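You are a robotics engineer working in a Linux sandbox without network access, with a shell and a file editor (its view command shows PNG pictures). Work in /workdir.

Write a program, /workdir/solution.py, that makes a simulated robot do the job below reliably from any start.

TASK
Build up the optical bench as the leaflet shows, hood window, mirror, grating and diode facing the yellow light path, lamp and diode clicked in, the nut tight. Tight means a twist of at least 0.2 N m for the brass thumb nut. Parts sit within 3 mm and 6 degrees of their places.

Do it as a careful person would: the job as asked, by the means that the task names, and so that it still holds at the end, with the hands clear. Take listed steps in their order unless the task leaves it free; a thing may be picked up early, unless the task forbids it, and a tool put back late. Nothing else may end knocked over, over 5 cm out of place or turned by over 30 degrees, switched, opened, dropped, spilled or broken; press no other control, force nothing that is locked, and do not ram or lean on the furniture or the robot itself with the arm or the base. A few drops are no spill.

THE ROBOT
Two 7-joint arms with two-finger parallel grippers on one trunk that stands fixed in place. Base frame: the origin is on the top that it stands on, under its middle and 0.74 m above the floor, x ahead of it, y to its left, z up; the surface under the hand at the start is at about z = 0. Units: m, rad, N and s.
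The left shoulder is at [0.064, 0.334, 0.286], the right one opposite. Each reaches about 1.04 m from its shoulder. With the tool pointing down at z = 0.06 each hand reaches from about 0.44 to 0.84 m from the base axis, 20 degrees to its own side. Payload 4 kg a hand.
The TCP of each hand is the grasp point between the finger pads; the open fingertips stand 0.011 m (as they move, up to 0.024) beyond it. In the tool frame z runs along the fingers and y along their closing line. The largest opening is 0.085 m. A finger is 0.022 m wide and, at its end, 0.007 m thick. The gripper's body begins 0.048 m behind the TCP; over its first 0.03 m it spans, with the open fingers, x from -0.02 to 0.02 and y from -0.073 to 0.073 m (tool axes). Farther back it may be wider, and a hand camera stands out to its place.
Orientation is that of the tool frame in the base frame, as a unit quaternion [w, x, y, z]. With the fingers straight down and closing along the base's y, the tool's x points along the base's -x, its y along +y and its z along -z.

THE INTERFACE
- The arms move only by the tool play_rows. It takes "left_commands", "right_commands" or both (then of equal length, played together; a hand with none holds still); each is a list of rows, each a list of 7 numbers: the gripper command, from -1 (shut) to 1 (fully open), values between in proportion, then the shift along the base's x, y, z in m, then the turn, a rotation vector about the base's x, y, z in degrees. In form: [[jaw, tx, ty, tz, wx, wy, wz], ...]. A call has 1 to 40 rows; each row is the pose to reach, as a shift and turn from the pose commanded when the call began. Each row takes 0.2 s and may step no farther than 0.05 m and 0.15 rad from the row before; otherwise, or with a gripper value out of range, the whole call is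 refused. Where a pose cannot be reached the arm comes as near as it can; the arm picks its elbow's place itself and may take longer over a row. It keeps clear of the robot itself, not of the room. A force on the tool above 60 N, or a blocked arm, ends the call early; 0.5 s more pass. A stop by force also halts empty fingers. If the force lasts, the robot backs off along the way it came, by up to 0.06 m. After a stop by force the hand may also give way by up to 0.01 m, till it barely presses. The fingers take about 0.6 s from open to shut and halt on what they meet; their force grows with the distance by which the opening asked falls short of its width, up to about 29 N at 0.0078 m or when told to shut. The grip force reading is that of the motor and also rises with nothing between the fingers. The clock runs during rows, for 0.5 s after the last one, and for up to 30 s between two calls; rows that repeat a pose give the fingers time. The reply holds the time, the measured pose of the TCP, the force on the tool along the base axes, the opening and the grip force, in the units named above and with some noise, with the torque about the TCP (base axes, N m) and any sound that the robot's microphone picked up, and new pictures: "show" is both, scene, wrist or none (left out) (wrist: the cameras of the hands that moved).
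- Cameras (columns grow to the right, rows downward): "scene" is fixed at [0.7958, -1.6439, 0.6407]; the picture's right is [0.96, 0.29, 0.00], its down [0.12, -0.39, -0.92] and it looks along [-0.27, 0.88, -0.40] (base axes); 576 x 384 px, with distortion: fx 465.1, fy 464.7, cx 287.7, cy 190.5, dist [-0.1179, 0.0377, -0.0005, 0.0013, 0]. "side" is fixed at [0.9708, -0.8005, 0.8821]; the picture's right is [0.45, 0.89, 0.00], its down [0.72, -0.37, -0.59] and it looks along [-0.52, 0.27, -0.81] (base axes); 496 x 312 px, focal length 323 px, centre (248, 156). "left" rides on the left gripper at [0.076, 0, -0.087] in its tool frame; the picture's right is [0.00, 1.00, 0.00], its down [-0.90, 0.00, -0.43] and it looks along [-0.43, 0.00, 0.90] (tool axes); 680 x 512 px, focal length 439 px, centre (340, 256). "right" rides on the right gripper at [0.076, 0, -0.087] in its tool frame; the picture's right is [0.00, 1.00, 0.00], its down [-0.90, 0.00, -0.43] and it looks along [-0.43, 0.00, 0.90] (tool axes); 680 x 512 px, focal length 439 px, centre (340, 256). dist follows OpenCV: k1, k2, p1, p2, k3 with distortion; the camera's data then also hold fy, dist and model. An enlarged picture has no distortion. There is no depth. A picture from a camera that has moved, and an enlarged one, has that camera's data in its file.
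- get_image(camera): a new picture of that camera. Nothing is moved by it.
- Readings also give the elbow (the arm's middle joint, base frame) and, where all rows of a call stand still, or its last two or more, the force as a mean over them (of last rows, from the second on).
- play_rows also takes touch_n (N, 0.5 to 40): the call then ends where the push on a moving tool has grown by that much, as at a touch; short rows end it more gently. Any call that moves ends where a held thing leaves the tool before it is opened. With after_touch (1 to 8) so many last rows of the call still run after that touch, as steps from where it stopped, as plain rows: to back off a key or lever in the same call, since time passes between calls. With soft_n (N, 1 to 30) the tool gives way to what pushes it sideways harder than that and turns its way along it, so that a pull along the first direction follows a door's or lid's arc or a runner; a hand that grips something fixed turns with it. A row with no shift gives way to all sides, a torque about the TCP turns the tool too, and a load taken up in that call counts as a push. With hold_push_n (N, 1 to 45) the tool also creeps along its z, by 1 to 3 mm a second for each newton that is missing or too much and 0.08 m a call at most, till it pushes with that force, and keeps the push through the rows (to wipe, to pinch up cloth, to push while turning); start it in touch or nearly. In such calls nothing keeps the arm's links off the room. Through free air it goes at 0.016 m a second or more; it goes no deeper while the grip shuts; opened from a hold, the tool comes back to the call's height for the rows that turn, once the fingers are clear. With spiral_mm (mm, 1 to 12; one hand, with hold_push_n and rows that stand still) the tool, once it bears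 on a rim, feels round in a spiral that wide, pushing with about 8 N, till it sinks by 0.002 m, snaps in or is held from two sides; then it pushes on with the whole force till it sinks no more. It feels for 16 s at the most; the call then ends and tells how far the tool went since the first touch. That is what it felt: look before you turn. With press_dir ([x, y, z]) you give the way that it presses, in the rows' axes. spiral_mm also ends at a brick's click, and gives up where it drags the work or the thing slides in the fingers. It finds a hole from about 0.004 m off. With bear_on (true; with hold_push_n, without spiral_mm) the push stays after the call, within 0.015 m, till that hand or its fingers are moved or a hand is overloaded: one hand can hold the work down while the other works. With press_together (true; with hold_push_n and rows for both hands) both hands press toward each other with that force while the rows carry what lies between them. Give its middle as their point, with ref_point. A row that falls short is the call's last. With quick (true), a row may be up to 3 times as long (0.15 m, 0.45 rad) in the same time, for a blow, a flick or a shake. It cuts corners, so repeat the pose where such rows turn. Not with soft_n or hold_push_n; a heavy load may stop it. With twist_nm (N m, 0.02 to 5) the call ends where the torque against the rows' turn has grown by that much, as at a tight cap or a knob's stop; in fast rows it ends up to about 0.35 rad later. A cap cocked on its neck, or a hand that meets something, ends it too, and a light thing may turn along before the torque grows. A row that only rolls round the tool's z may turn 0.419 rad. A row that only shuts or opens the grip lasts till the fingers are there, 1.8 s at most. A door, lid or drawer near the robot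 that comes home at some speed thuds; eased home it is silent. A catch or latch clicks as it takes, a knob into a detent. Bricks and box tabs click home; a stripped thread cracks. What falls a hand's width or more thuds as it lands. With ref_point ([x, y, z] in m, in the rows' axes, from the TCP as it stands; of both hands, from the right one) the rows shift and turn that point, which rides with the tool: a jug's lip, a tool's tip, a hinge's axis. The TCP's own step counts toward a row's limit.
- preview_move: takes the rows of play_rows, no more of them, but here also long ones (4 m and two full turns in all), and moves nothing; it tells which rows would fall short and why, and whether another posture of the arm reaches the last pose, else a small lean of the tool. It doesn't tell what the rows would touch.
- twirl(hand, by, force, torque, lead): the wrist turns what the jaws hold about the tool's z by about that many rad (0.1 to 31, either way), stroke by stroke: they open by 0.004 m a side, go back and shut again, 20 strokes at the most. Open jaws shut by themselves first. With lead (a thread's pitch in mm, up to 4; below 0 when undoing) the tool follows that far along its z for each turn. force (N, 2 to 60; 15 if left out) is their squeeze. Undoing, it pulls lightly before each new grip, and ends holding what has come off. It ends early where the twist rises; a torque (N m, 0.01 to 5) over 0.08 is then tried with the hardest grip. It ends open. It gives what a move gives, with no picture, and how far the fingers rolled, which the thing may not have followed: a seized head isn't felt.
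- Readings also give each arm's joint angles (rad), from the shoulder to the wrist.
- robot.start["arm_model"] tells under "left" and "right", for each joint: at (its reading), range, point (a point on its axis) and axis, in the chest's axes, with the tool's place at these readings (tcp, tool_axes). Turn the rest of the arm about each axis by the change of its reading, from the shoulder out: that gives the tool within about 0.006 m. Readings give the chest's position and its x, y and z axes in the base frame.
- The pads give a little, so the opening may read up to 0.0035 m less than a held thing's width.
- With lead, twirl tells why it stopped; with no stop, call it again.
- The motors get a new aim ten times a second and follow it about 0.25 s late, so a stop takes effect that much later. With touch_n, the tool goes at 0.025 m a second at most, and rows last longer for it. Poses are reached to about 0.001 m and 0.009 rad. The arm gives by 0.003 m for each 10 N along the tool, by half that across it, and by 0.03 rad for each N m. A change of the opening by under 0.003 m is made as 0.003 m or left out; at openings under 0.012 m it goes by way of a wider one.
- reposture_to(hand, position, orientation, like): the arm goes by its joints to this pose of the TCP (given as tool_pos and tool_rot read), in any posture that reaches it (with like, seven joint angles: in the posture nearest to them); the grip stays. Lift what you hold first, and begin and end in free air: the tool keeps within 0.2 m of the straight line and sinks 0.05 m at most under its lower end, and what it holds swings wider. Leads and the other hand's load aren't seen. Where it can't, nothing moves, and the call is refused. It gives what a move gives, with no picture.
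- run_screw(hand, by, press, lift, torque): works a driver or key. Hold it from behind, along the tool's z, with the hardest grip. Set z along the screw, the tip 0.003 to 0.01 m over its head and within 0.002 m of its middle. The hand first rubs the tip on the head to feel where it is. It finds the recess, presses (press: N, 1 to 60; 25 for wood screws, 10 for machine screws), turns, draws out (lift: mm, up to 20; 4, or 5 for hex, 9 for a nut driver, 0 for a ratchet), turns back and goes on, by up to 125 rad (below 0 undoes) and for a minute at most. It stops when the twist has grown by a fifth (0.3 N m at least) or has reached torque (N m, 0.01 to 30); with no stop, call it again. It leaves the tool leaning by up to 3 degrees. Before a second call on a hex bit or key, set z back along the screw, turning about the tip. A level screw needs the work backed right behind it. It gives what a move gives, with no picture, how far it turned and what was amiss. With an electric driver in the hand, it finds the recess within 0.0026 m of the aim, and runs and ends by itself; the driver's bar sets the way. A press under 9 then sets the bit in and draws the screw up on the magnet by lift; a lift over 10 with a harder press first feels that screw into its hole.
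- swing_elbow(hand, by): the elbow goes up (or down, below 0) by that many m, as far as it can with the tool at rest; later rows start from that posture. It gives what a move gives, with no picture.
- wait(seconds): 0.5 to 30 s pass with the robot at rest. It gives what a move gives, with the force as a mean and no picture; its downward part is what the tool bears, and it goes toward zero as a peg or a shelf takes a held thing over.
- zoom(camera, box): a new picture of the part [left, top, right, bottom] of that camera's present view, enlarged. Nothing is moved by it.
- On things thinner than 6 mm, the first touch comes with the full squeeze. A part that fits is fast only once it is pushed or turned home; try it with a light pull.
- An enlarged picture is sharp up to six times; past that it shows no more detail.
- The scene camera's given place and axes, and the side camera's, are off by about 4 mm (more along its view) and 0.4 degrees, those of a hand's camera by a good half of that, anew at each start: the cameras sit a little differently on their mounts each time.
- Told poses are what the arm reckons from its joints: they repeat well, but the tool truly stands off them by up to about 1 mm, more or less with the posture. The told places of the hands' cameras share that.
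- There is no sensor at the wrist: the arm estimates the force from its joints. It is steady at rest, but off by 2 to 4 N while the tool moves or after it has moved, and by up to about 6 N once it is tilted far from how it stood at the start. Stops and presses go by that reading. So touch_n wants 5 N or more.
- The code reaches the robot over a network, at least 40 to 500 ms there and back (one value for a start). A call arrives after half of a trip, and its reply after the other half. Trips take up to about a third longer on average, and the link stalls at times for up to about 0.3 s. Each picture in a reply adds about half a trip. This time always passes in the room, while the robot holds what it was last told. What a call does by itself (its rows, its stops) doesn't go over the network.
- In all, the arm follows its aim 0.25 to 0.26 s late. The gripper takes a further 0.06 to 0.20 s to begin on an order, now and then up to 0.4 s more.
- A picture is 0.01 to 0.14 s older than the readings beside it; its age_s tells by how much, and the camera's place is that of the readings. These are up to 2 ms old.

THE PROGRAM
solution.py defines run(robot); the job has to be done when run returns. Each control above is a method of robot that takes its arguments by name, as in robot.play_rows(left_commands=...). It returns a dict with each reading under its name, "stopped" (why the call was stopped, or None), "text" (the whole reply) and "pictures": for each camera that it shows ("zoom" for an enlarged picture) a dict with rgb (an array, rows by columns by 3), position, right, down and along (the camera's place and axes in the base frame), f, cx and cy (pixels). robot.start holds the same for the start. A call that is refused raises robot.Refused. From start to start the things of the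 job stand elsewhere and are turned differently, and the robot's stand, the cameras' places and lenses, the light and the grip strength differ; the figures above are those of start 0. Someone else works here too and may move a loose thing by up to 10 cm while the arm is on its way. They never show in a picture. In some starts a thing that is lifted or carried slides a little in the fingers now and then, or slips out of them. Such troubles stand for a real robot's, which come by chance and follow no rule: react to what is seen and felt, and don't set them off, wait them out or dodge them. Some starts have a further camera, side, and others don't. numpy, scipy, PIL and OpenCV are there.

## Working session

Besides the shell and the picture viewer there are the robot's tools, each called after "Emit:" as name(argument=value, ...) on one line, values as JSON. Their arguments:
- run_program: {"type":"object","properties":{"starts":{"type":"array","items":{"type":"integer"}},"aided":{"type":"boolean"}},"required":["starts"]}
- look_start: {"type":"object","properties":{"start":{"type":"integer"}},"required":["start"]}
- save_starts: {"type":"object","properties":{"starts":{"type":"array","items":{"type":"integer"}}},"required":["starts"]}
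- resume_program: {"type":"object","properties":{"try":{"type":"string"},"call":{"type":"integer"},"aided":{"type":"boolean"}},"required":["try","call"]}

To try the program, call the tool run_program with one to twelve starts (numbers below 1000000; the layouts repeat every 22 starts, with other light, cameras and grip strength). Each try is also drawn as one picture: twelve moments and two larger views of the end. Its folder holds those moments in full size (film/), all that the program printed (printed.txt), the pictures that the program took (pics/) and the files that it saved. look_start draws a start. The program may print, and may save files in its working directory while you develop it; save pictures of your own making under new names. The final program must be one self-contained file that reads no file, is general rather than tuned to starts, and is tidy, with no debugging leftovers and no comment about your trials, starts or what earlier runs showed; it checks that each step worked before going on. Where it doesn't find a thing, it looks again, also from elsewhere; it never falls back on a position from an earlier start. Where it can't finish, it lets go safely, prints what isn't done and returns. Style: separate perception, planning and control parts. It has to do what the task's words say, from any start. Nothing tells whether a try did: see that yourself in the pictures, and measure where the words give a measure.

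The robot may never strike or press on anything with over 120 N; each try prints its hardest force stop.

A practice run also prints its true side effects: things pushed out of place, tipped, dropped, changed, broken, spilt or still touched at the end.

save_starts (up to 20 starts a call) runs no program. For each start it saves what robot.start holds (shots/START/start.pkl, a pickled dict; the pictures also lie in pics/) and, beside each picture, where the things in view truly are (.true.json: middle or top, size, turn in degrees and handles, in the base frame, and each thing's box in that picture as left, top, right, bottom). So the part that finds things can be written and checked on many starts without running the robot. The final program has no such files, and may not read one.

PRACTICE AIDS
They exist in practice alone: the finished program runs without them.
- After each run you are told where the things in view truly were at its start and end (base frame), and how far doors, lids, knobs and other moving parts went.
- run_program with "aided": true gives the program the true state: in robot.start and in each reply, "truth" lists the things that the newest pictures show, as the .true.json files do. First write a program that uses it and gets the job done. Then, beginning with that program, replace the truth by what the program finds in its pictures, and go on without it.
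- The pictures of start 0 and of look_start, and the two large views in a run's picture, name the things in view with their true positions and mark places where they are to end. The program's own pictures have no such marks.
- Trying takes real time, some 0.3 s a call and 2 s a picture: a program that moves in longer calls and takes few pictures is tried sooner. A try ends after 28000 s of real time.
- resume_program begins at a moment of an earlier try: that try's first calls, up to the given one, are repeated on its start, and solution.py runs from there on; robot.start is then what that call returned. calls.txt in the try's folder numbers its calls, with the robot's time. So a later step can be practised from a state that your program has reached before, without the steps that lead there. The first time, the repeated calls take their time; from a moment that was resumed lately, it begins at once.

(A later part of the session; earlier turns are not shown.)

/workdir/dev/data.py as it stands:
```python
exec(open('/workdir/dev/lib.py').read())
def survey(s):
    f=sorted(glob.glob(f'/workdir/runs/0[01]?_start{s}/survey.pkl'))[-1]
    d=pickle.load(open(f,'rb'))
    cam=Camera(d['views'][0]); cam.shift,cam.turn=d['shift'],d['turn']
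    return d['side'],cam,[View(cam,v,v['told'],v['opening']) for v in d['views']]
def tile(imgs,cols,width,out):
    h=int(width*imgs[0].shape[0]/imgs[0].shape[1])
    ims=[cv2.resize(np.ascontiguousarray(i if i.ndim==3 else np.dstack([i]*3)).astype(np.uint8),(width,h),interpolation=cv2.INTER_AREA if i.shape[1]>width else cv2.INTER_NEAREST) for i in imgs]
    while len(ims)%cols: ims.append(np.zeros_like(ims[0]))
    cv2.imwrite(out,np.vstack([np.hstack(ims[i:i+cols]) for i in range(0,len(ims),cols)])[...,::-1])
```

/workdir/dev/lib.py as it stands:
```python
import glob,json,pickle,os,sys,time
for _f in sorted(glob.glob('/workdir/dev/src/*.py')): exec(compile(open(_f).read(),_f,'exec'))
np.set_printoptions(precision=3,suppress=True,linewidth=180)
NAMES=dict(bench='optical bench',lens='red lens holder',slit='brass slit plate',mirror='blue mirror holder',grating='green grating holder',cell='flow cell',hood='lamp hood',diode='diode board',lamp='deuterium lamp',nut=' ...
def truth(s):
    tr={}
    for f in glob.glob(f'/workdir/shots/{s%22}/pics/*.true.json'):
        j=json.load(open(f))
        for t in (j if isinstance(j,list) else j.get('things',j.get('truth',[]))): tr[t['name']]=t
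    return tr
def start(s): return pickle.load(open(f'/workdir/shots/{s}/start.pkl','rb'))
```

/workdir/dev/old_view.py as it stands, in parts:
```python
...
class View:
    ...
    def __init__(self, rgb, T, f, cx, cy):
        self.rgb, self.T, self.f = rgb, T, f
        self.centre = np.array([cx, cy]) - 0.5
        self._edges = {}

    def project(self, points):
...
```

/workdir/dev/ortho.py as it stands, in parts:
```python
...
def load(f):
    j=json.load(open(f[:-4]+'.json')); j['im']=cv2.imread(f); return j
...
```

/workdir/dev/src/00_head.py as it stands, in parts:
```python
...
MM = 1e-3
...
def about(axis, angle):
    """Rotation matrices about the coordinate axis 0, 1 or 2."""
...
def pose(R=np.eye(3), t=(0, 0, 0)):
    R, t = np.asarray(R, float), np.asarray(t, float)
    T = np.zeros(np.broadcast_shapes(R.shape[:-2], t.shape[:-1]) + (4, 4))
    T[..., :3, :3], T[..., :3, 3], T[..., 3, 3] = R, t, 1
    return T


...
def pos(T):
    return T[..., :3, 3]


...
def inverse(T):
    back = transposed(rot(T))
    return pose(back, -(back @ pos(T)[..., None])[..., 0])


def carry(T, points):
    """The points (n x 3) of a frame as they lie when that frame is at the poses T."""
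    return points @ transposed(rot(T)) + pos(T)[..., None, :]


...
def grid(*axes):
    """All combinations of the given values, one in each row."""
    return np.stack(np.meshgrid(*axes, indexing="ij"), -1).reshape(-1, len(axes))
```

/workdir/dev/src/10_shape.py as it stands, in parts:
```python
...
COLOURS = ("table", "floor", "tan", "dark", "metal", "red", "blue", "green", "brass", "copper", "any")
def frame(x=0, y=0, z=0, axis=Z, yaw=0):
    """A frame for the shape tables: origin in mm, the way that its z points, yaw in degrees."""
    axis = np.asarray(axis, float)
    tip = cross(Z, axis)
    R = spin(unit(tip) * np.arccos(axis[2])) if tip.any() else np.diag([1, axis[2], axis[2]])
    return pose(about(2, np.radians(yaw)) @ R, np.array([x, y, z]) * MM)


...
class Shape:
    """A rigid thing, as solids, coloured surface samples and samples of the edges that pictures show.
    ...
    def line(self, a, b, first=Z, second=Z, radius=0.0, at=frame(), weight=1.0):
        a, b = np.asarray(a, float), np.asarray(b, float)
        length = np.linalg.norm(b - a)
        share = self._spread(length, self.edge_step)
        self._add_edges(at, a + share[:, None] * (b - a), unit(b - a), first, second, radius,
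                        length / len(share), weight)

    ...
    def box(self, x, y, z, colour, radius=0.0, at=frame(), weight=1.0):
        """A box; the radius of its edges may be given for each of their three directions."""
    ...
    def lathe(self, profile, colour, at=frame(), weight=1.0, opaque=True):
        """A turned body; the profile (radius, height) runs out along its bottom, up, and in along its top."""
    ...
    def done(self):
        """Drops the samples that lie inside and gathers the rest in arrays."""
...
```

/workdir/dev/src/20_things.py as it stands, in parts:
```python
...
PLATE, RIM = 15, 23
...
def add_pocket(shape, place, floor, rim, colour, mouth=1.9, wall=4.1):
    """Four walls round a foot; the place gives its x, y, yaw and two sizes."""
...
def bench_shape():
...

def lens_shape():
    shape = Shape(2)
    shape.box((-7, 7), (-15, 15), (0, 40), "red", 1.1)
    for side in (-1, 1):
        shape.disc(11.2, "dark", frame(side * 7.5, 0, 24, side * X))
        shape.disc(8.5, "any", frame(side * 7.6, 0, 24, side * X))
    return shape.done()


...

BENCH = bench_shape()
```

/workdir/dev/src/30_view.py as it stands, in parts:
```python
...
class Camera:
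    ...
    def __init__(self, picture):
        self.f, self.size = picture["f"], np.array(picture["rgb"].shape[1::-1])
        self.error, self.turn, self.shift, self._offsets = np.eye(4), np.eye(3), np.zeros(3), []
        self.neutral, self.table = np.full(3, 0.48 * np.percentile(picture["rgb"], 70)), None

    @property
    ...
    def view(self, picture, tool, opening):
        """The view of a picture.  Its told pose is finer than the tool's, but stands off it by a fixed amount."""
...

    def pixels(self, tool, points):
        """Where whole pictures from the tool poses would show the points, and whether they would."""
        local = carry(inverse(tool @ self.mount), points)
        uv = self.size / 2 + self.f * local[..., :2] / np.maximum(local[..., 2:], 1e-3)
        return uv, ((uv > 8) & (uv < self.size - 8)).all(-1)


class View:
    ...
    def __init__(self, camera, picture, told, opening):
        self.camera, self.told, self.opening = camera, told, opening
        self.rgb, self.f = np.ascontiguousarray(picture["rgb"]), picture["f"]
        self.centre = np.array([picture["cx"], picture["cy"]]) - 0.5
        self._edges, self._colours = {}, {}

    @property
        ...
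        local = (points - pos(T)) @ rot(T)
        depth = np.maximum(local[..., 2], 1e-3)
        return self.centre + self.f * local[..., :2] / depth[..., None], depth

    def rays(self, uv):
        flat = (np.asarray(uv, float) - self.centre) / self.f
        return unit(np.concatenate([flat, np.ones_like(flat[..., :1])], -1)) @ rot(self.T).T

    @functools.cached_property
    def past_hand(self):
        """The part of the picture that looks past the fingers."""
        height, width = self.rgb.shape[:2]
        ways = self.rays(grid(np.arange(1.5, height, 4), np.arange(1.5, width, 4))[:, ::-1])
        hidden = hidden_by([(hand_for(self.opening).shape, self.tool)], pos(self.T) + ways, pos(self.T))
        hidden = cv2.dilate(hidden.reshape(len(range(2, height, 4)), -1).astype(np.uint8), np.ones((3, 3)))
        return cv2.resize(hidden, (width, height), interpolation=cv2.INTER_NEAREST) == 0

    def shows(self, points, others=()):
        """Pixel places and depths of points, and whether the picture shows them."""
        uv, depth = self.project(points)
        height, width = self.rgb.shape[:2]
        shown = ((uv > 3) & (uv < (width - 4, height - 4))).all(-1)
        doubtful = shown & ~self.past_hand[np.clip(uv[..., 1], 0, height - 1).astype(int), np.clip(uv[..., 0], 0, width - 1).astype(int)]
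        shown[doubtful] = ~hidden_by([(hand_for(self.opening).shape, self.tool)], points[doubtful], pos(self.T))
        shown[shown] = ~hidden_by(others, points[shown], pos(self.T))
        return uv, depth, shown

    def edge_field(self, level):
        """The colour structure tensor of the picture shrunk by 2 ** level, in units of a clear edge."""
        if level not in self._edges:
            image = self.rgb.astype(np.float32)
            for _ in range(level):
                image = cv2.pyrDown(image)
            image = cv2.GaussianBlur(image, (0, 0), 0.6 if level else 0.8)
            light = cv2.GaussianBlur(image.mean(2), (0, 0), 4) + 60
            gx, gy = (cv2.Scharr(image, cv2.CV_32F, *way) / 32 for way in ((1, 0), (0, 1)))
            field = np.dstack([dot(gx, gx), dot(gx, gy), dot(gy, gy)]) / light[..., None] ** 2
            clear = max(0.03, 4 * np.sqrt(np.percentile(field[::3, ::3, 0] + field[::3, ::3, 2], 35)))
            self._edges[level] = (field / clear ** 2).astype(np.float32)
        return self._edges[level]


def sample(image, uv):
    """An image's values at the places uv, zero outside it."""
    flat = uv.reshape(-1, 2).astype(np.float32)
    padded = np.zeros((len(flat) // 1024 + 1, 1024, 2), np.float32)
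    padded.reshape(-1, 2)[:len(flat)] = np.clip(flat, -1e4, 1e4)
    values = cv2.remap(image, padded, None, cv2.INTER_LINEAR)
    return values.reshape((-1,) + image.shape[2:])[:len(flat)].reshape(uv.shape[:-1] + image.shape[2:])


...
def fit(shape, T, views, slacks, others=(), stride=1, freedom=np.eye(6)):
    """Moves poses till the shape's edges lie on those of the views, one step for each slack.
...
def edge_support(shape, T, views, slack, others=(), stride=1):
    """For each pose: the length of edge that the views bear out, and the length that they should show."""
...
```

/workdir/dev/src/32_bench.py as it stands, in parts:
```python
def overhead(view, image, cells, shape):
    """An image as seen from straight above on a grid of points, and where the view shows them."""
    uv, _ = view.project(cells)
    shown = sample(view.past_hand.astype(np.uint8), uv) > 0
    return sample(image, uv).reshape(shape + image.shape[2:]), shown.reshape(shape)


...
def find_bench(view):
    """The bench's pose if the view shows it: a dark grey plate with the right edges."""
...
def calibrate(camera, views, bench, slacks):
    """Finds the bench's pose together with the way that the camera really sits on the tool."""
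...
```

View /tmp/a.png

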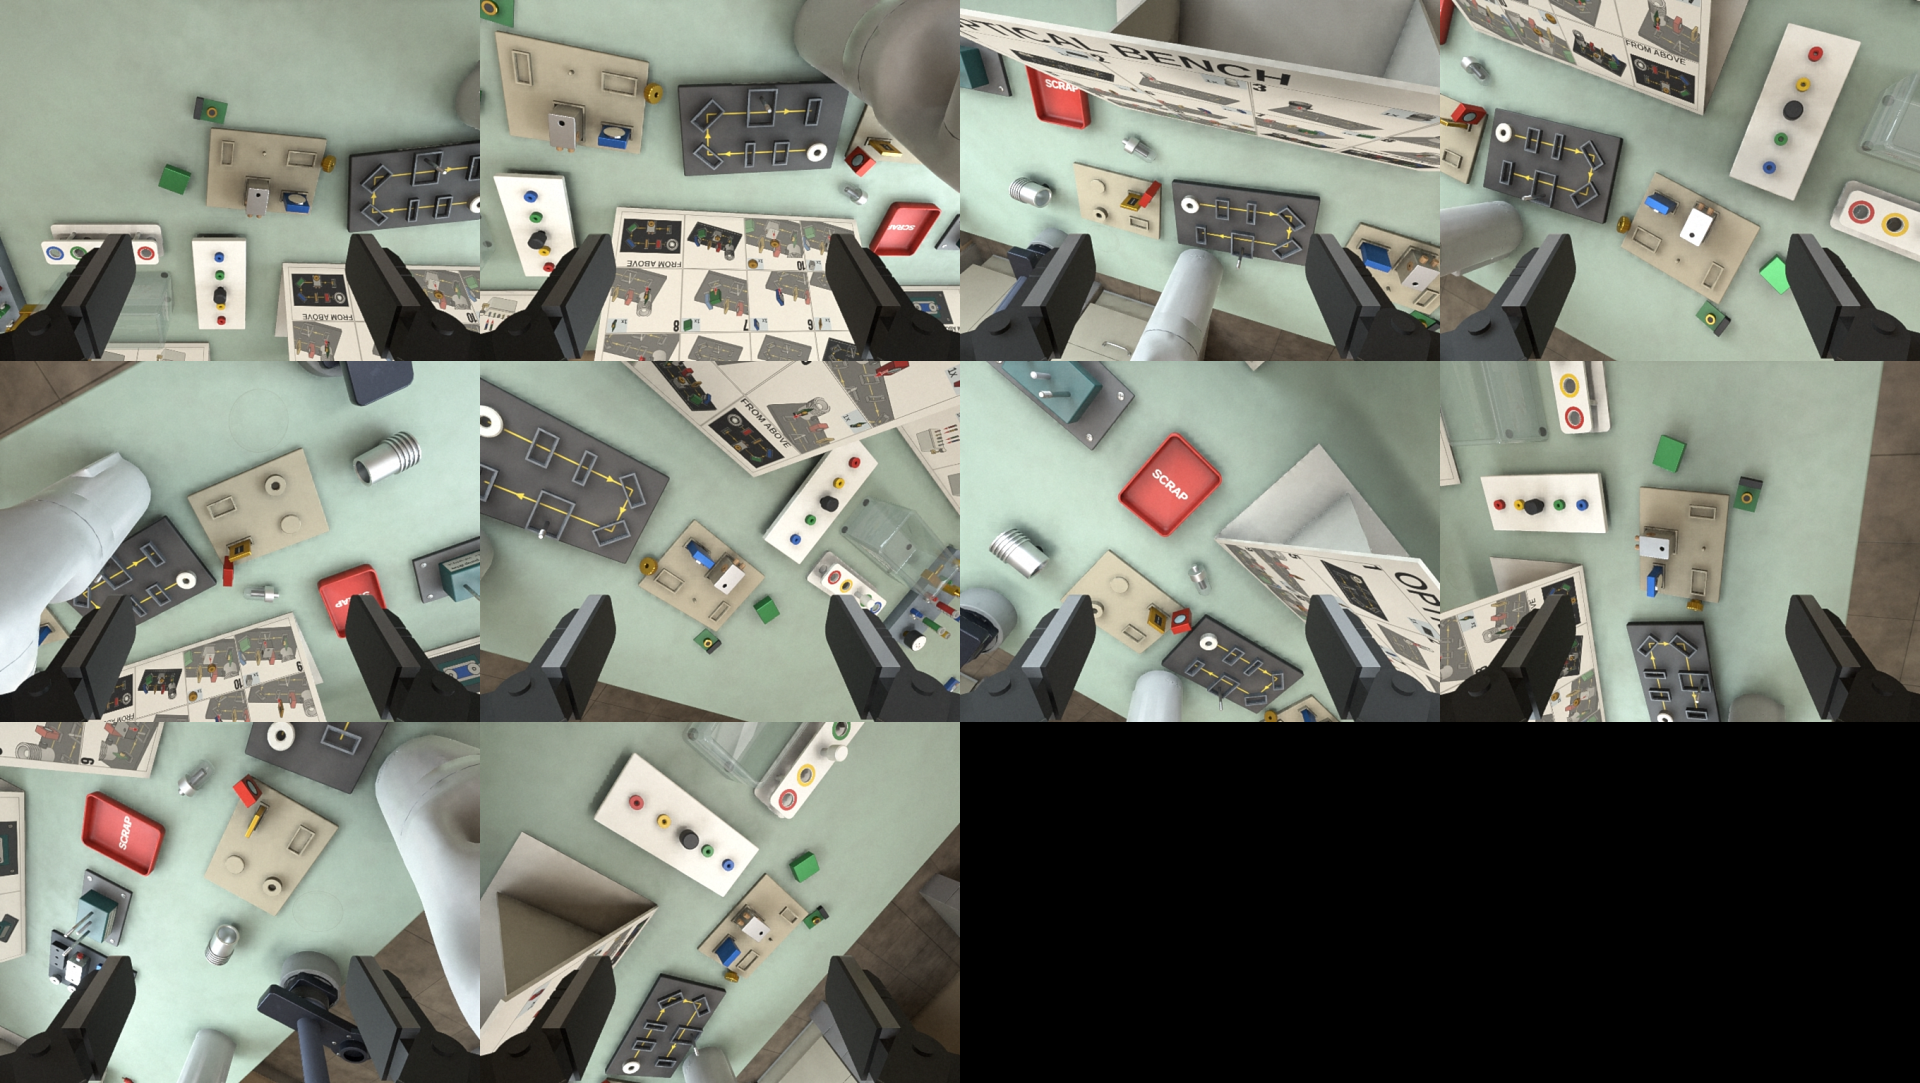

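```bash
cd /workdir && cat >> dev/data.py <<'E'
def calibrated(s):
    side,cam,vs=survey(s)
    f=f'/workdir/dev/cal/{s}.pkl'
    if not os.path.exists(f):
        os.makedirs('/workdir/dev/cal',exist_ok=True)
        B=max((find_bench(v) for v in vs[:2]),key=lambda r:r[0])[1]
        B=calibrate(cam,vs,B,np.array([4,4,3,3,2,2,1,1,.7,.5,.5,.4])*MM)
        pickle.dump((cam.error,B),open(f,'wb'))
    cam.error,B=pickle.load(open(f,'rb'))
    return side,cam,vs,B
E
cat > /tmp/t2.py <<'E'
exec(open('/workdir/dev/data.py').read())
print([k for k in truth(3)])
out=[]
for name in ('lamp caddy','optics caddy'):
  for z in (8,16):
    acc=[]
    for s in range(18):
        side,cam,vs,B=calibrated(s); tr=truth(s).get(name)
        if not tr: continue
        T=pose(about(2,np.radians(tr['yaw'])),[*tr['centre'][:2],0])
        g=grid(np.arange(75,-75,-.25),np.arange(-95,95,.25),[z])[:,[1,0,2]]*MM
        for v in vs:
            im,sh=overhead(v,v.rgb,carry(T,g),(600,760))
            if sh.mean()>.98 and np.linalg.norm(pos(v.T)-pos(T))<.56: acc.append(im)
    print(name,len(acc),tr['size'])
    m=np.median(np.array(acc[:70]),0).astype(np.uint8).copy()
    m=np.clip((m.astype(float)-60)*1.6,0,255).astype(np.uint8)
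    for x in range(-90,91,10): cv2.line(m,(380+4*x,0),(380+4*x,8),(255,0,0)); cv2.putText(m,str(x),(372+4*x,18),0,.3,(255,0,0))
    for y in range(-70,71,10): cv2.line(m,(0,300-4*y),(8,300-4*y),(255,0,0)); cv2.putText(m,str(y),(10,303-4*y),0,.3,(255,0,0))
    out.append(m)
tile(out,2,760,'/tmp/a.png')
E
python3 /tmp/t2.py
```

```text
['optical bench', 'red lens holder', 'brass slit plate', 'blue mirror holder', 'green grating holder', 'flow cell', 'lamp hood', 'diode board', 'deuterium lamp', 'brass thumb nut', 'lamp caddy', 'scrap tray', 'pump leaflet', 'optics leaflet']
lamp caddy 52 [0.17, 0.13, 0.018]
lamp caddy 50 [0.17, 0.13, 0.018]Traceback (most recent call last):
  File "/tmp/t2.py", line 15, in <module>
    print(name,len(acc),tr['size'])
                        ~~^^^^^^^^
TypeError: 'NoneType' object is not subscriptable
```

View /tmp/a.png

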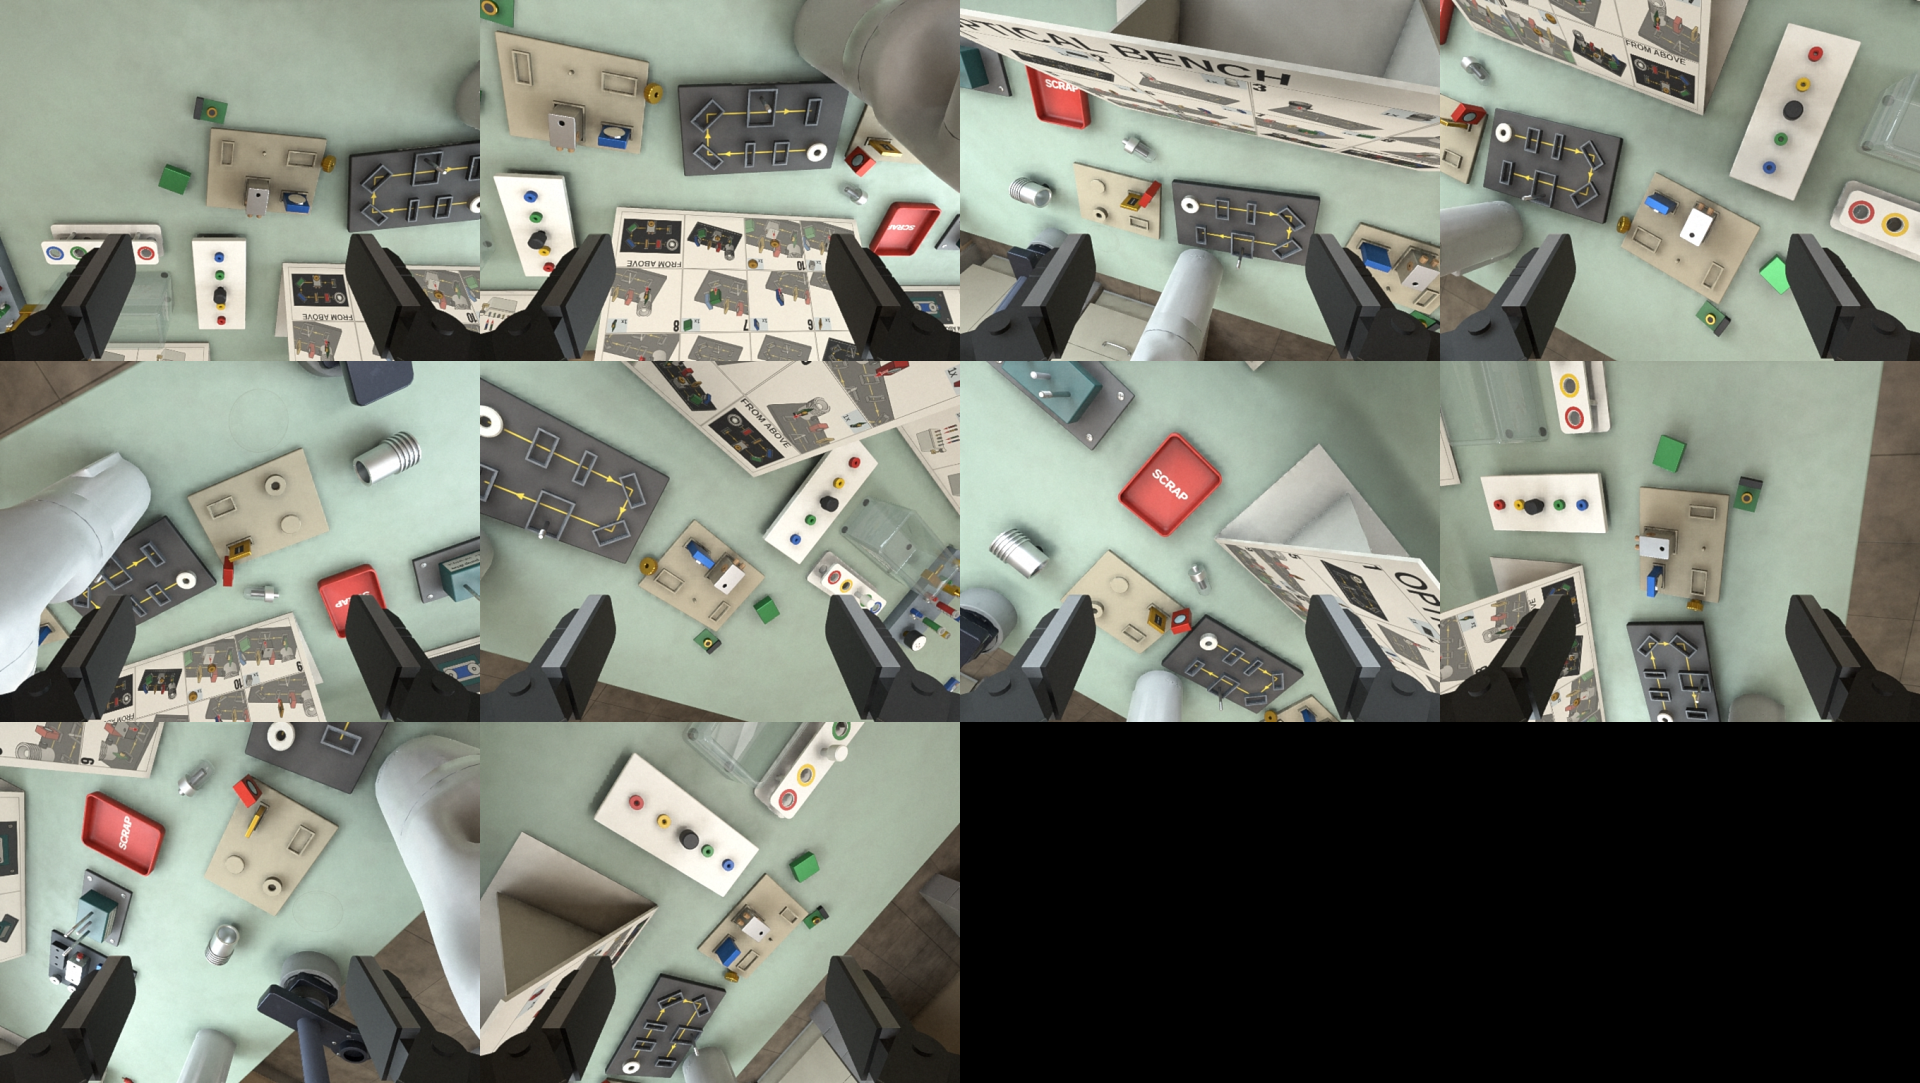

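```bash
cd /workdir && python3 -c "
exec(open('dev/lib.py').read())
import collections
c=collections.Counter(k for s in range(22) for k in truth(s)); print(c)
for s in range(22):
    tr=truth(s); b=tr['optical bench']
    B=pose(about(2,np.radians(b['yaw'])),[*b['centre'][:2],0])
    print(s,b['centre'][:2],b['yaw'],[(k[:6],(1000*carry(inverse(B),np.array([t['centre']]))[0,:2]).round().tolist(),(t['yaw']-b['yaw']+180)%360-180) for k,t in tr.items() if 'caddy' in k])
"
```

```text
Counter({'optical bench': 22, 'red lens holder': 22, 'brass slit plate': 22, 'blue mirror holder': 22, 'green grating holder': 22, 'flow cell': 22, 'lamp hood': 22, 'diode board': 22, 'deuterium lamp': 22, 'brass thumb nut': 22, 'scrap tray': 20, 'pump leaflet': 20, 'lamp caddy': 18, 'optics leaflet': 17, 'wash housing': 12, 'steel head block': 11, 'mirror caddy': 10, 'clamp bar': 5, 'manifold lid': 3, 'manifold tank': 2, 'tube rack': 2, 'manifold leaflet': 2, 'worn seal': 1, 'dark parts board': 1})
0 [0.436, -0.565] -131.0 [('lamp c', [-91.0, -251.0], 78.0)]
1 [0.454, -0.655] -49.0 [('lamp c', [-236.0, 88.0], 4.0)]
2 [0.492, -0.586] 62.0 [('lamp c', [80.0, 202.0], -101.0), ('mirror', [-54.0, -279.0], -107.0)]
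3 [0.455, -0.546] -40.0 [('lamp c', [-267.0, 30.0], -19.0)]
4 [0.437, -0.55] 43.0 [('mirror', [0.0, -237.0], -79.0), ('lamp c', [-0.0, 226.0], -78.0)]
5 [0.42, -0.566] -35.0 []
6 [0.476, -0.534] 29.0 [('lamp c', [-67.0, 250.0], -74.0)]
7 [0.477, -0.624] -49.0 [('lamp c', [-225.0, 18.0], 4.0), ('mirror', [294.0, 24.0], 8.0)]
8 [0.484, -0.515] -51.0 [('lamp c', [-270.0, 6.0], -1.0), ('mirror', [229.0, 19.0], 3.0)]
9 [0.495, -0.647] -122.0 [('lamp c', [-125.0, -230.0], 77.0)]
10 [0.537, -0.601] -152.0 [('lamp c', [51.0, -262.0], 116.0)]
11 [0.485, -0.549] -125.0 [('mirror', [29.0, 212.0], 80.0), ('lamp c', [-47.0, -294.0], 86.0)]
12 [0.46, -0.555] -125.0 [('lamp c', [-75.0, -253.0], 80.0), ('mirror', [15.0, 235.0], 78.0)]
13 [0.464, 0.534] 53.0 [('mirror', [-228.0, -2.0], 170.0)]
14 [0.404, -0.554] -120.0 [('mirror', [2.0, 276.0], 75.0)]
15 [0.2, -0.391] -83.0 [('mirror', [244.0, -52.0], -13.0), ('lamp c', [-232.0, 1.0], -8.0)]
16 [0.431, 0.571] 147.0 [('lamp c', [-147.0, -237.0], 102.0)]
17 [0.448, -0.593] -124.0 [('lamp c', [-102.0, -237.0], 102.0)]
18 [0.551, -0.609] -144.0 [('lamp c', [14.0, -268.0], 111.0), ('mirror', [16.0, 196.0], 94.0)]
19 [0.465, -0.545] -110.0 []
20 [0.447, -0.623] 135.0 [('lamp c', [250.0, -93.0], 168.0)]
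21 [0.458, -0.562] -161.0 [('lamp c', [54.0, -285.0], 121.0)]
```

```bash
cd /workdir && sed -i "s/optics caddy/mirror caddy/; s/,tr\['size'\])/)/" /tmp/t2.py && python3 /tmp/t2.py && python3 -c "
exec(open('dev/lib.py').read())
for s in range(22):
    tr=truth(s)
    for c in ('lamp caddy','mirror caddy'):
        if c not in tr: continue
        b=tr[c]; B=pose(about(2,np.radians(b['yaw'])),[*b['centre'][:2],0])
        print(s,c[:1],b['size'][2],[(k,(1000*carry(inverse(B),np.array([tr[n]['centre']]))[0]).round().astype(int).tolist(),int(tr[n]['yaw']-b['yaw']+180)%360-180) for k,n in NAMES.items() if k!='bench' and tr[n]['tilt']<2 and abs(tr[n]['foot_top_z'][0]-.008)<.002 and np.hypot(*(np.array(tr[n]['centre'])-b['centre'])[:2])<.1])
"
```

```text
['optical bench', 'red lens holder', 'brass slit plate', 'blue mirror holder', 'green grating holder', 'flow cell', 'lamp hood', 'diode board', 'deuterium lamp', 'brass thumb nut', 'lamp caddy', 'scrap tray', 'pump leaflet', 'optics leaflet']
lamp caddy 51
lamp caddy 50
mirror caddy 30
mirror caddy 30
0 l 0.018 [('slit', [45, 31, 28], 90), ('hood', [-80, 39, 41], -176)]
1 l 0.018 [('slit', [45, 33, 28], 90)]
2 l 0.018 [('lens', [12, -53, 28], -53), ('slit', [45, 32, 28], 90)]
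2 m 0.017 []
3 l 0.018 [('slit', [45, 32, 28], 90), ('hood', [-58, 61, 41], 8)]
4 l 0.018 [('lens', [49, 0, 28], 96), ('slit', [45, 32, 28], 90)]
4 m 0.017 [('grating', [-84, -13, 28], 169), ('cell', [8, 34, 25], 0)]
6 l 0.018 [('slit', [45, 32, 28], 90)]
7 l 0.018 [('slit', [45, 32, 28], 90)]
7 m 0.017 []
8 l 0.018 [('slit', [45, 32, 28], 90), ('hood', [-66, 28, 41], 39)]
8 m 0.017 [('grating', [-52, -34, 28], -90), ('cell', [8, 34, 25], 0)]
9 l 0.018 [('slit', [45, 33, 28], 90), ('hood', [-81, 46, 41], -135)]
10 l 0.018 [('slit', [45, 32, 28], 90), ('hood', [-85, 31, 41], -136)]
11 l 0.018 [('slit', [45, 32, 28], 90)]
11 m 0.017 [('cell', [8, 34, 25], 0)]
12 l 0.018 [('slit', [45, 32, 28], 90)]
12 m 0.017 [('cell', [7, 34, 25], 0)]
13 m 0.017 [('mirror', [-49, 59, 28], -17), ('cell', [8, 34, 25], 0)]
14 m 0.017 [('cell', [71, 45, 25], 86)]
15 l 0.018 [('lens', [75, 57, 28], 154), ('slit', [45, 32, 28], 90)]
15 m 0.017 [('mirror', [-52, 31, 28], -90), ('cell', [7, 35, 25], 0)]
16 l 0.018 [('slit', [44, 32, 28], 90)]
17 l 0.018 [('lens', [44, 1, 28], 80), ('slit', [45, 32, 28], 90), ('hood', [-67, -35, 41], -52)]
18 l 0.018 [('slit', [44, 32, 28], 90), ('hood', [-48, -1, 41], -11)]
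18 m 0.017 [('mirror', [-59, 9, 28], 68), ('nut', [30, -21, 16], 139)]
20 l 0.018 [('slit', [45, 32, 28], 90), ('hood', [-35, 27, 41], -90)]
21 l 0.018 [('slit', [45, 32, 28], 90), ('hood', [-35, 27, 41], -90)]
```

View /tmp/a.png

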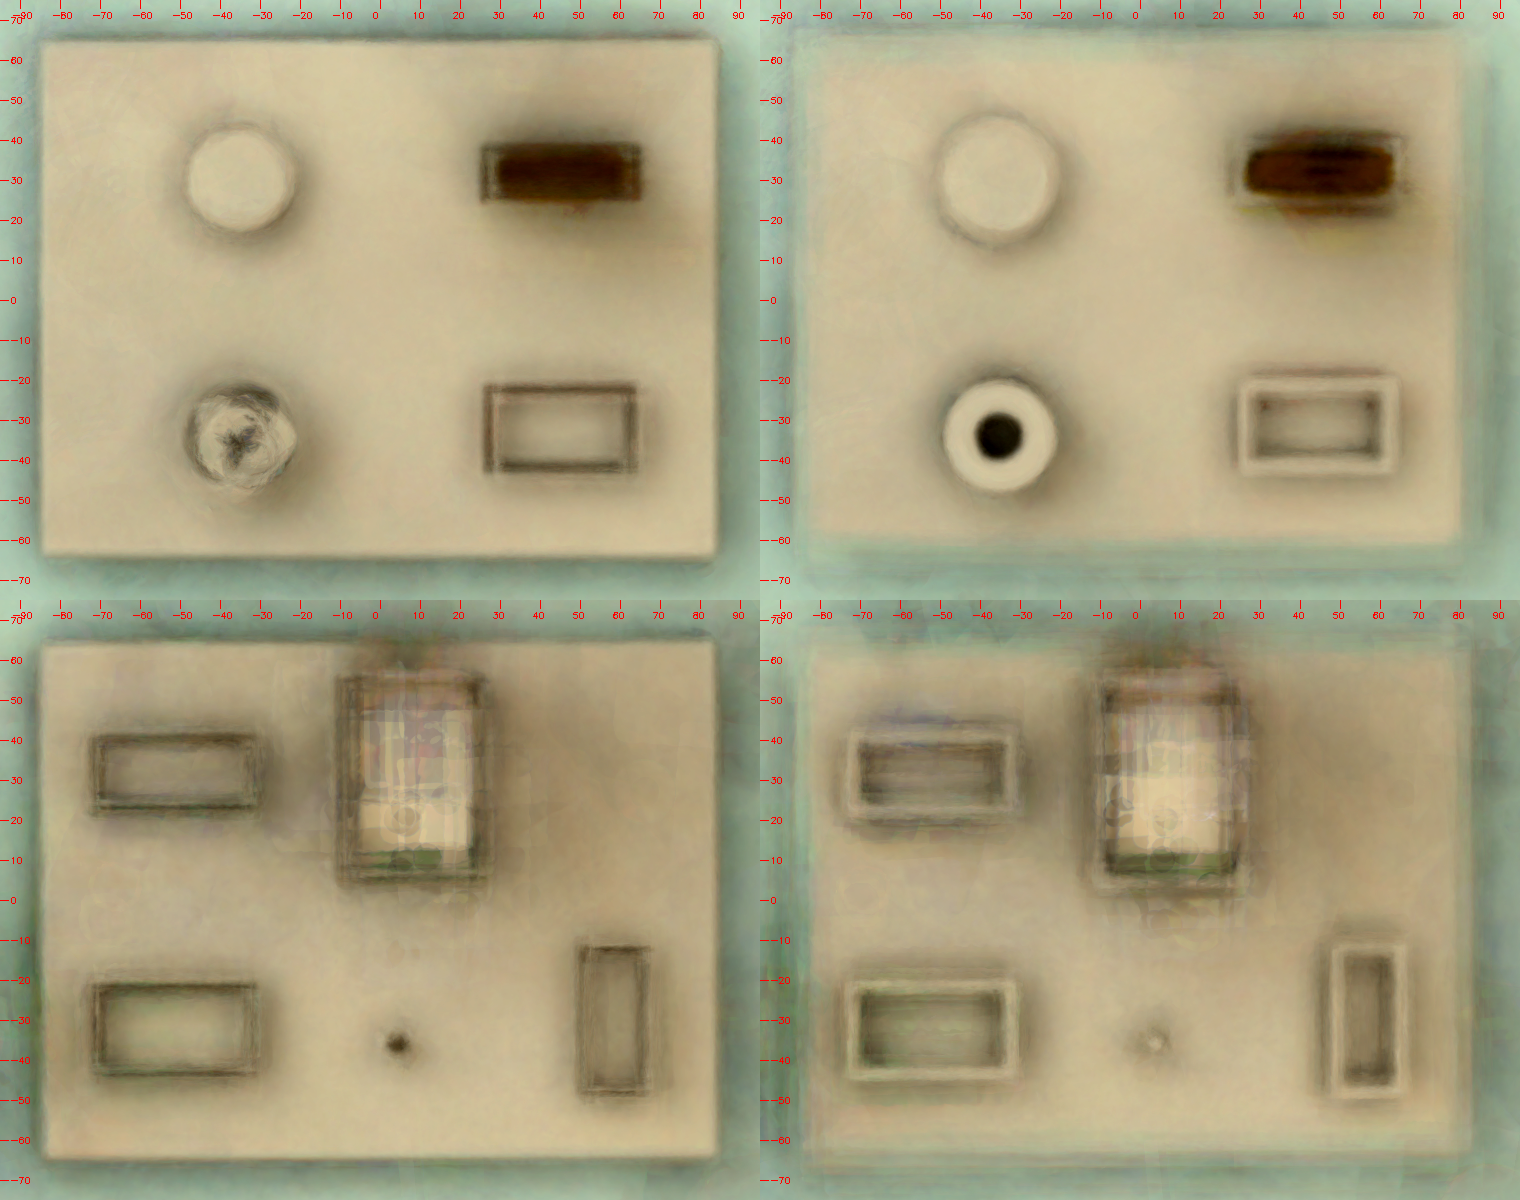

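```bash
cd /workdir && cat > /tmp/t3.py <<'E'
exec(open('/workdir/dev/data.py').read())
def lampc(p):
    s=Shape(3,600); s.box((-85,85),(-65,65),(0,8),'tan',p['r'])
    add_pocket(s,(p['x1'],p['y1'],90,6,32),8,p['rim'],'tan',p['mouth'],p['wall']); add_pocket(s,(p['x1'],-p['y1'],90,14,30),8,p['rim'],'tan',p['mouth'],p['wall'])
    s.lathe([(p['rb'],8),(p['rb'],p['hb']),(0,p['hb'])],'tan',frame(p['x2'],p['y2']))
    s.lathe([(p['rr'],8),(p['rr'],p['hr']),(p['ri'],p['hr'])],'tan',frame(p['x2'],p['y3']))
    return s.done()
def mirc(p):
    s=Shape(3,600); s.box((-85,85),(-65,65),(0,8),'tan',p['r'])
    for pl in ((p['x1'],p['y1'],90,12,34),(p['x1'],-p['y1'],90,16,34),(p['xc'],p['yc'],0,30,44),(p['xd'],p['yd'],0,10,30)): add_pocket(s,pl,8,p['rim'],'tan',p['mouth'],p['wall'])
    s.lathe([(2,8),(2,17),(0,17)],'tan',frame(p['xp'],p['yp']))
    return s.done()
for name,fn,p in (('lamp caddy',lampc,dict(r=1.5,rim=15,mouth=1.2,wall=4.2,x1=45,y1=32,rb=14,hb=12,x2=-35,y2=30,y3=-34,rr=14,hr=17,ri=6)),('mirror caddy',mirc,dict(r=1.5,rim=15,mouth=1.2,wall=4.2,x1=-52,y1=32,xc=8,yc=30,xd=58,yd=-30,xp=4,yp=-36))):
    inst=[]
    for s in (2,3,4,6,7,8,11,12,13,15):
        side,cam,vs,B=calibrated(s); tr=truth(s).get(name)
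        if not tr: continue
        T=pose(about(2,np.radians(tr['yaw'])),[*tr['centre'][:2],B[2,3]])
        vs=[v for v in vs if v.shows(pos(T)[None])[2][0] and np.linalg.norm(pos(v.T)-pos(T))<.58]
        inst.append([T,vs])
    def tot(p):
        S=fn(p); r=np.sum([edge_support(S,T[None],vs,.7*MM) for T,vs in inst],0); return r[0,0]/r[1,0]
    for rnd in range(2):
        S=fn(p)
        for I in inst: I[0]=fit(S,I[0][None],I[1],np.array([2,1,1,.7])*MM,freedom=FLAT)[0]
        for k in p:
            ds=np.array([-2,-1,0,1,2])*(1 if k in('rim','hb','hr') else .4)
            sc=[tot({**p,k:p[k]+d}) for d in ds]; p[k]=round(p[k]+ds[np.argmax(sc)],1)
        print(name,p,max(sc))
E
time python3 /tmp/t3.py
```

```text
lamp caddy {'r': np.float64(1.5), 'rim': np.int64(13), 'mouth': np.float64(1.6), 'wall': np.float64(3.8), 'x1': np.float64(45.0), 'y1': np.float64(32.0), 'rb': np.float64(13.2), 'hb': np.int64(12), 'x2': np.float64(-35.0), 'y2': np.float64(30.0), 'y3': np.float64(-34.4), 'rr': np.float64(13.6), 'hr': np.int64(18), 'ri': np.float64(5.6)} 0.4700377512904248
lamp caddy {'r': np.float64(1.5), 'rim': np.int64(13), 'mouth': np.float64(1.6), 'wall': np.float64(3.8), 'x1': np.float64(45.0), 'y1': np.float64(32.0), 'rb': np.float64(13.2), 'hb': np.int64(12), 'x2': np.float64(-35.0), 'y2': np.float64(29.6), 'y3': np.float64(-34.4), 'rr': np.float64(13.6), 'hr': np.int64(18), 'ri': np.float64(5.6)} 0.4701352312627575
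mirror caddy {'r': np.float64(1.5), 'rim': np.int64(14), 'mouth': np.float64(1.6), 'wall': np.float64(4.2), 'x1': np.float64(-51.6), 'y1': np.float64(32.0), 'xc': np.float64(8.0), 'yc': np.float64(29.6), 'xd': np.float64(58.0), 'yd': np.float64(-30.0), 'xp': np.float64(4.4), 'yp': np.float64(-36.0)} 0.4283704765600189
mirror caddy {'r': np.float64(1.5), 'rim': np.int64(14), 'mouth': np.float64(1.6), 'wall': np.float64(4.2), 'x1': np.float64(-51.6), 'y1': np.float64(32.0), 'xc': np.float64(8.0), 'yc': np.float64(29.6), 'xd': np.float64(58.4), 'yd': np.float64(-30.4), 'xp': np.float64(4.4), 'yp': np.float64(-36.4)} 0.4307487363628991
real	0m34.083s
user	0m33.338s
sys	0m0.409s
```

```bash
cd /workdir && python3 - <<'E'
import re
p='dev/src/20_things.py'; s=open(p).read()
s=s.replace('''def lens_shape():''','''def caddy_shape(pockets, bosses):
    shape = Shape(3, 6)
    shape.box((-85, 85), (-65, 65), (0, 8), "tan", 1.5, weight=0.5)
    for place in pockets:
        add_pocket(shape, place, 8, 14, "tan", 1.6, 4)
    for x, y, r, top, hole in bosses:
        shape.lathe([(r, 8), (r, top), (hole, top)], "tan", frame(x, y))
    return shape.done()


def lens_shape():''')
s=s.replace('''BENCH = bench_shape()
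''','''BENCH = bench_shape()
CADDIES = (caddy_shape([(45, 32, 90, 6, 32), (45, -32, 90, 14, 30)], [(-35, 30, 13.4, 12, 0), (-35, -34, 13.6, 18, 5.6)]),
           caddy_shape([(-52, 32, 90, 12, 34), (-52, -32, 90, 16, 34), (8, 30, 0, 30, 44), (58, -30, 0, 10, 30)],
                       [(4, -36, 2, 17, 0)]))
''')
open(p,'w').write(s)
E
cat > /tmp/t4.py <<'E'
exec(open('/workdir/dev/data.py').read())
def tones(rgb):
    logs=np.log(rgb.astype(np.float32)+4); return logs
for s in range(0,18):
    side,cam,vs,B=calibrated(s)
    top=carry(B,grid(np.arange(-100,101,10),[-60,5,10,58],[15])*MM)
    ring=carry(B,np.array([p for p in grid(np.arange(-170,171,10),np.arange(-120,121,10),[0]) if abs(p[0])>135 or abs(p[1])>88])*MM)
    rows=[]
    for v in vs:
        uv,_,sh=v.shows(top); uv2,_,sh2=v.shows(ring)
        if sh.mean()<.6: continue
        a=np.median(tones(sample(v.rgb,uv[sh])),0); b=np.median(tones(sample(v.rgb,uv2[sh2])),0)
        rows.append([a[0]-a[1],a[2]-a[1],a.max(),b[0]-b[1],b[2]-b[1],b.max()])
    rows=np.array(rows); print(s,len(rows),np.median(rows,0),rows.std(0))
E
python3 /tmp/t4.py
```

```text
0 11 [ 0.023 -0.012  4.466 -0.086 -0.087  5.165] [0.007 0.005 0.069 0.004 0.004 0.05 ]
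1 9 [-0.011  0.022  4.511 -0.111 -0.058  5.201] [0.009 0.009 0.048 0.004 0.005 0.049]
2 8 [ 0.041 -0.021  4.61  -0.064 -0.1    5.257] [0.004 0.009 0.058 0.001 0.001 0.034]
3 7 [ 0.043 -0.045  4.595 -0.064 -0.114  5.276] [0.005 0.008 0.095 0.002 0.004 0.066]
4 8 [ 0.002 -0.013  4.577 -0.104 -0.087  5.283] [0.005 0.011 0.089 0.003 0.006 0.049]
5 7 [ 0.02  -0.019  4.615 -0.083 -0.083  5.283] [0.006 0.009 0.048 0.005 0.005 0.045]
6 9 [-0.005 -0.005  4.477 -0.107 -0.077  5.204] [0.01  0.007 0.05  0.006 0.003 0.052]
7 9 [ 0.051 -0.03   4.605 -0.06  -0.108  5.263] [0.006 0.011 0.068 0.008 0.003 0.057]
8 9 [ 0.011  0.014  4.625 -0.091 -0.068  5.288] [0.005 0.003 0.076 0.008 0.006 0.05 ]
9 8 [ 0.039 -0.017  4.575 -0.068 -0.092  5.209] [0.006 0.004 0.031 0.003 0.003 0.032]
10 8 [ 0.031 -0.039  4.58  -0.077 -0.111  5.218] [0.006 0.006 0.048 0.004 0.004 0.031]
11 9 [ 0.056 -0.02   4.682 -0.05  -0.097  5.338] [0.007 0.004 0.102 0.006 0.005 0.071]
12 8 [ 0.027 -0.027  4.445 -0.083 -0.103  5.153] [0.005 0.005 0.095 0.004 0.005 0.039]
13 8 [ 0.002  0.01   4.61  -0.084 -0.072  5.278] [0.011 0.007 0.117 0.008 0.005 0.044]
14 8 [ 0.042 -0.037  4.659 -0.059 -0.109  5.301] [0.008 0.01  0.084 0.002 0.004 0.039]
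15 9 [ 0.015 -0.015  4.585 -0.076 -0.094  5.218] [0.02  0.011 0.058 0.008 0.009 0.033]
16 7 [ 0.02  -0.021  4.585 -0.084 -0.101  5.165] [0.011 0.01  0.096 0.006 0.003 0.058]
17 8 [ 0.064 -0.042  4.59  -0.042 -0.111  5.19 ] [0.005 0.003 0.061 0.004 0.004 0.029]
```

```bash
cd /workdir && python3 - <<'E'
p='dev/src/30_view.py'; s=open(p).read()
s=s.replace('''        self.neutral, self.table = np.full(3, 0.48 * np.percentile(picture["rgb"], 70)), None
''','''        self.white, self.table = np.zeros(3), np.zeros(3)
''')
s=s.replace('''    def pixels(self, tool, points):''','''    def balance(self, view, bench):
        """Takes the grey of the bench as neutral, and notes the tone of the table round it."""
        spots = grid(np.arange(-170, 171, 10), np.arange(-120, 121, 10), [PLATE])
        outside = (np.abs(spots[:, :2]) - (115, 68)).max(1)
        uv, _, shown = view.shows(carry(bench, spots * MM))
        tones = tones_of(sample(view.rgb, uv))
        self.white, self.table = (np.median(tones[shown & where], 0) for where in (outside < -5, outside > 20))
        self.white[2] = self.table[2]

    def pixels(self, tool, points):''')
s=s.replace('''        self._edges, self._colours = {}, {}
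''','''        self._edges = {}
''')
s=s.replace('''    def edge_field(self, level):''','''    @functools.cached_property
    def labels(self):
        """The index in COLOURS of each pixel."""
        smooth = cv2.bilateralFilter(self.rgb, 5, 18, 2)
        red, blue, light = np.moveaxis(tones_of(smooth) - self.camera.white.astype(np.float32), -1, 0)
        table = self.camera.table - self.camera.white
        rules = {
            "table": (np.hypot(red - table[0], blue - table[1]) < 0.055) & (light > -0.8) & (light < 0.3),
            "red": (red > 0.45) & (blue > -0.5) & (red + blue > 0.2),
            "blue": (red < -0.2) & (blue > 0.2),
            "green": (red < -0.28) & (blue < -0.2) & (blue - 0.5 * red < 0),
            "brass": (blue < -0.52) & (red > -0.2),
            "dark": light < -0.75,
            "copper": (red > 0.12) & (blue < -0.17) & (light > -0.4),
            "floor": (red > 0.09) & (blue < -0.1),
            "tan": (np.abs(red - 0.025) < 0.055) & (blue < -0.092) & (blue > -0.24) & (light < 0.25),
            "metal": np.hypot(red, blue) < 0.2}
        return np.select(list(rules.values()), [np.uint8(COLOURS.index(name)) for name in rules], np.uint8(COLOURS.index("any")))

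    def labels_at(self, uv):
        height, width = self.labels.shape
        return self.labels[np.clip(uv[..., 1] + 0.5, 0, height - 1).astype(int), np.clip(uv[..., 0] + 0.5, 0, width - 1).astype(int)]

    def edge_field(self, level):''')
s=s.replace('''def sample(image, uv):''','''def tones_of(rgb):
    """Logarithms of red over green, of blue over green and of the brightness."""
    logs = np.log(rgb.astype(np.float32) + 4)
    return np.stack([logs[..., 0] - logs[..., 1], logs[..., 2] - logs[..., 1], logs.max(-1)], -1)


def sample(image, uv):''')
open(p,'w').write(s)
E
cat >> dev/data.py <<'E'
PAL=np.array([(150,220,170),(90,60,40),(220,190,130),(0,0,0),(255,255,255),(255,0,0),(0,0,255),(0,140,0),(255,200,0),(255,120,200),(128,128,128)],np.uint8)
def ready(s):
    side,cam,vs,B=calibrated(s); cam.balance(vs[1 if s==15 else 0],B); return side,cam,vs,B
E
python3 -c "
exec(open('dev/data.py').read())
o=[]
for s,k in ((3,3),(7,2),(15,2),(12,4),(8,1),(16,3)):
    side,cam,vs,B=ready(s); t=time.time(); o+=[vs[k].rgb,PAL[vs[k].labels]]
print(time.time()-t)
tile(o,4,500,'/tmp/a.png')
"
```

```text
0.0390627384185791
```

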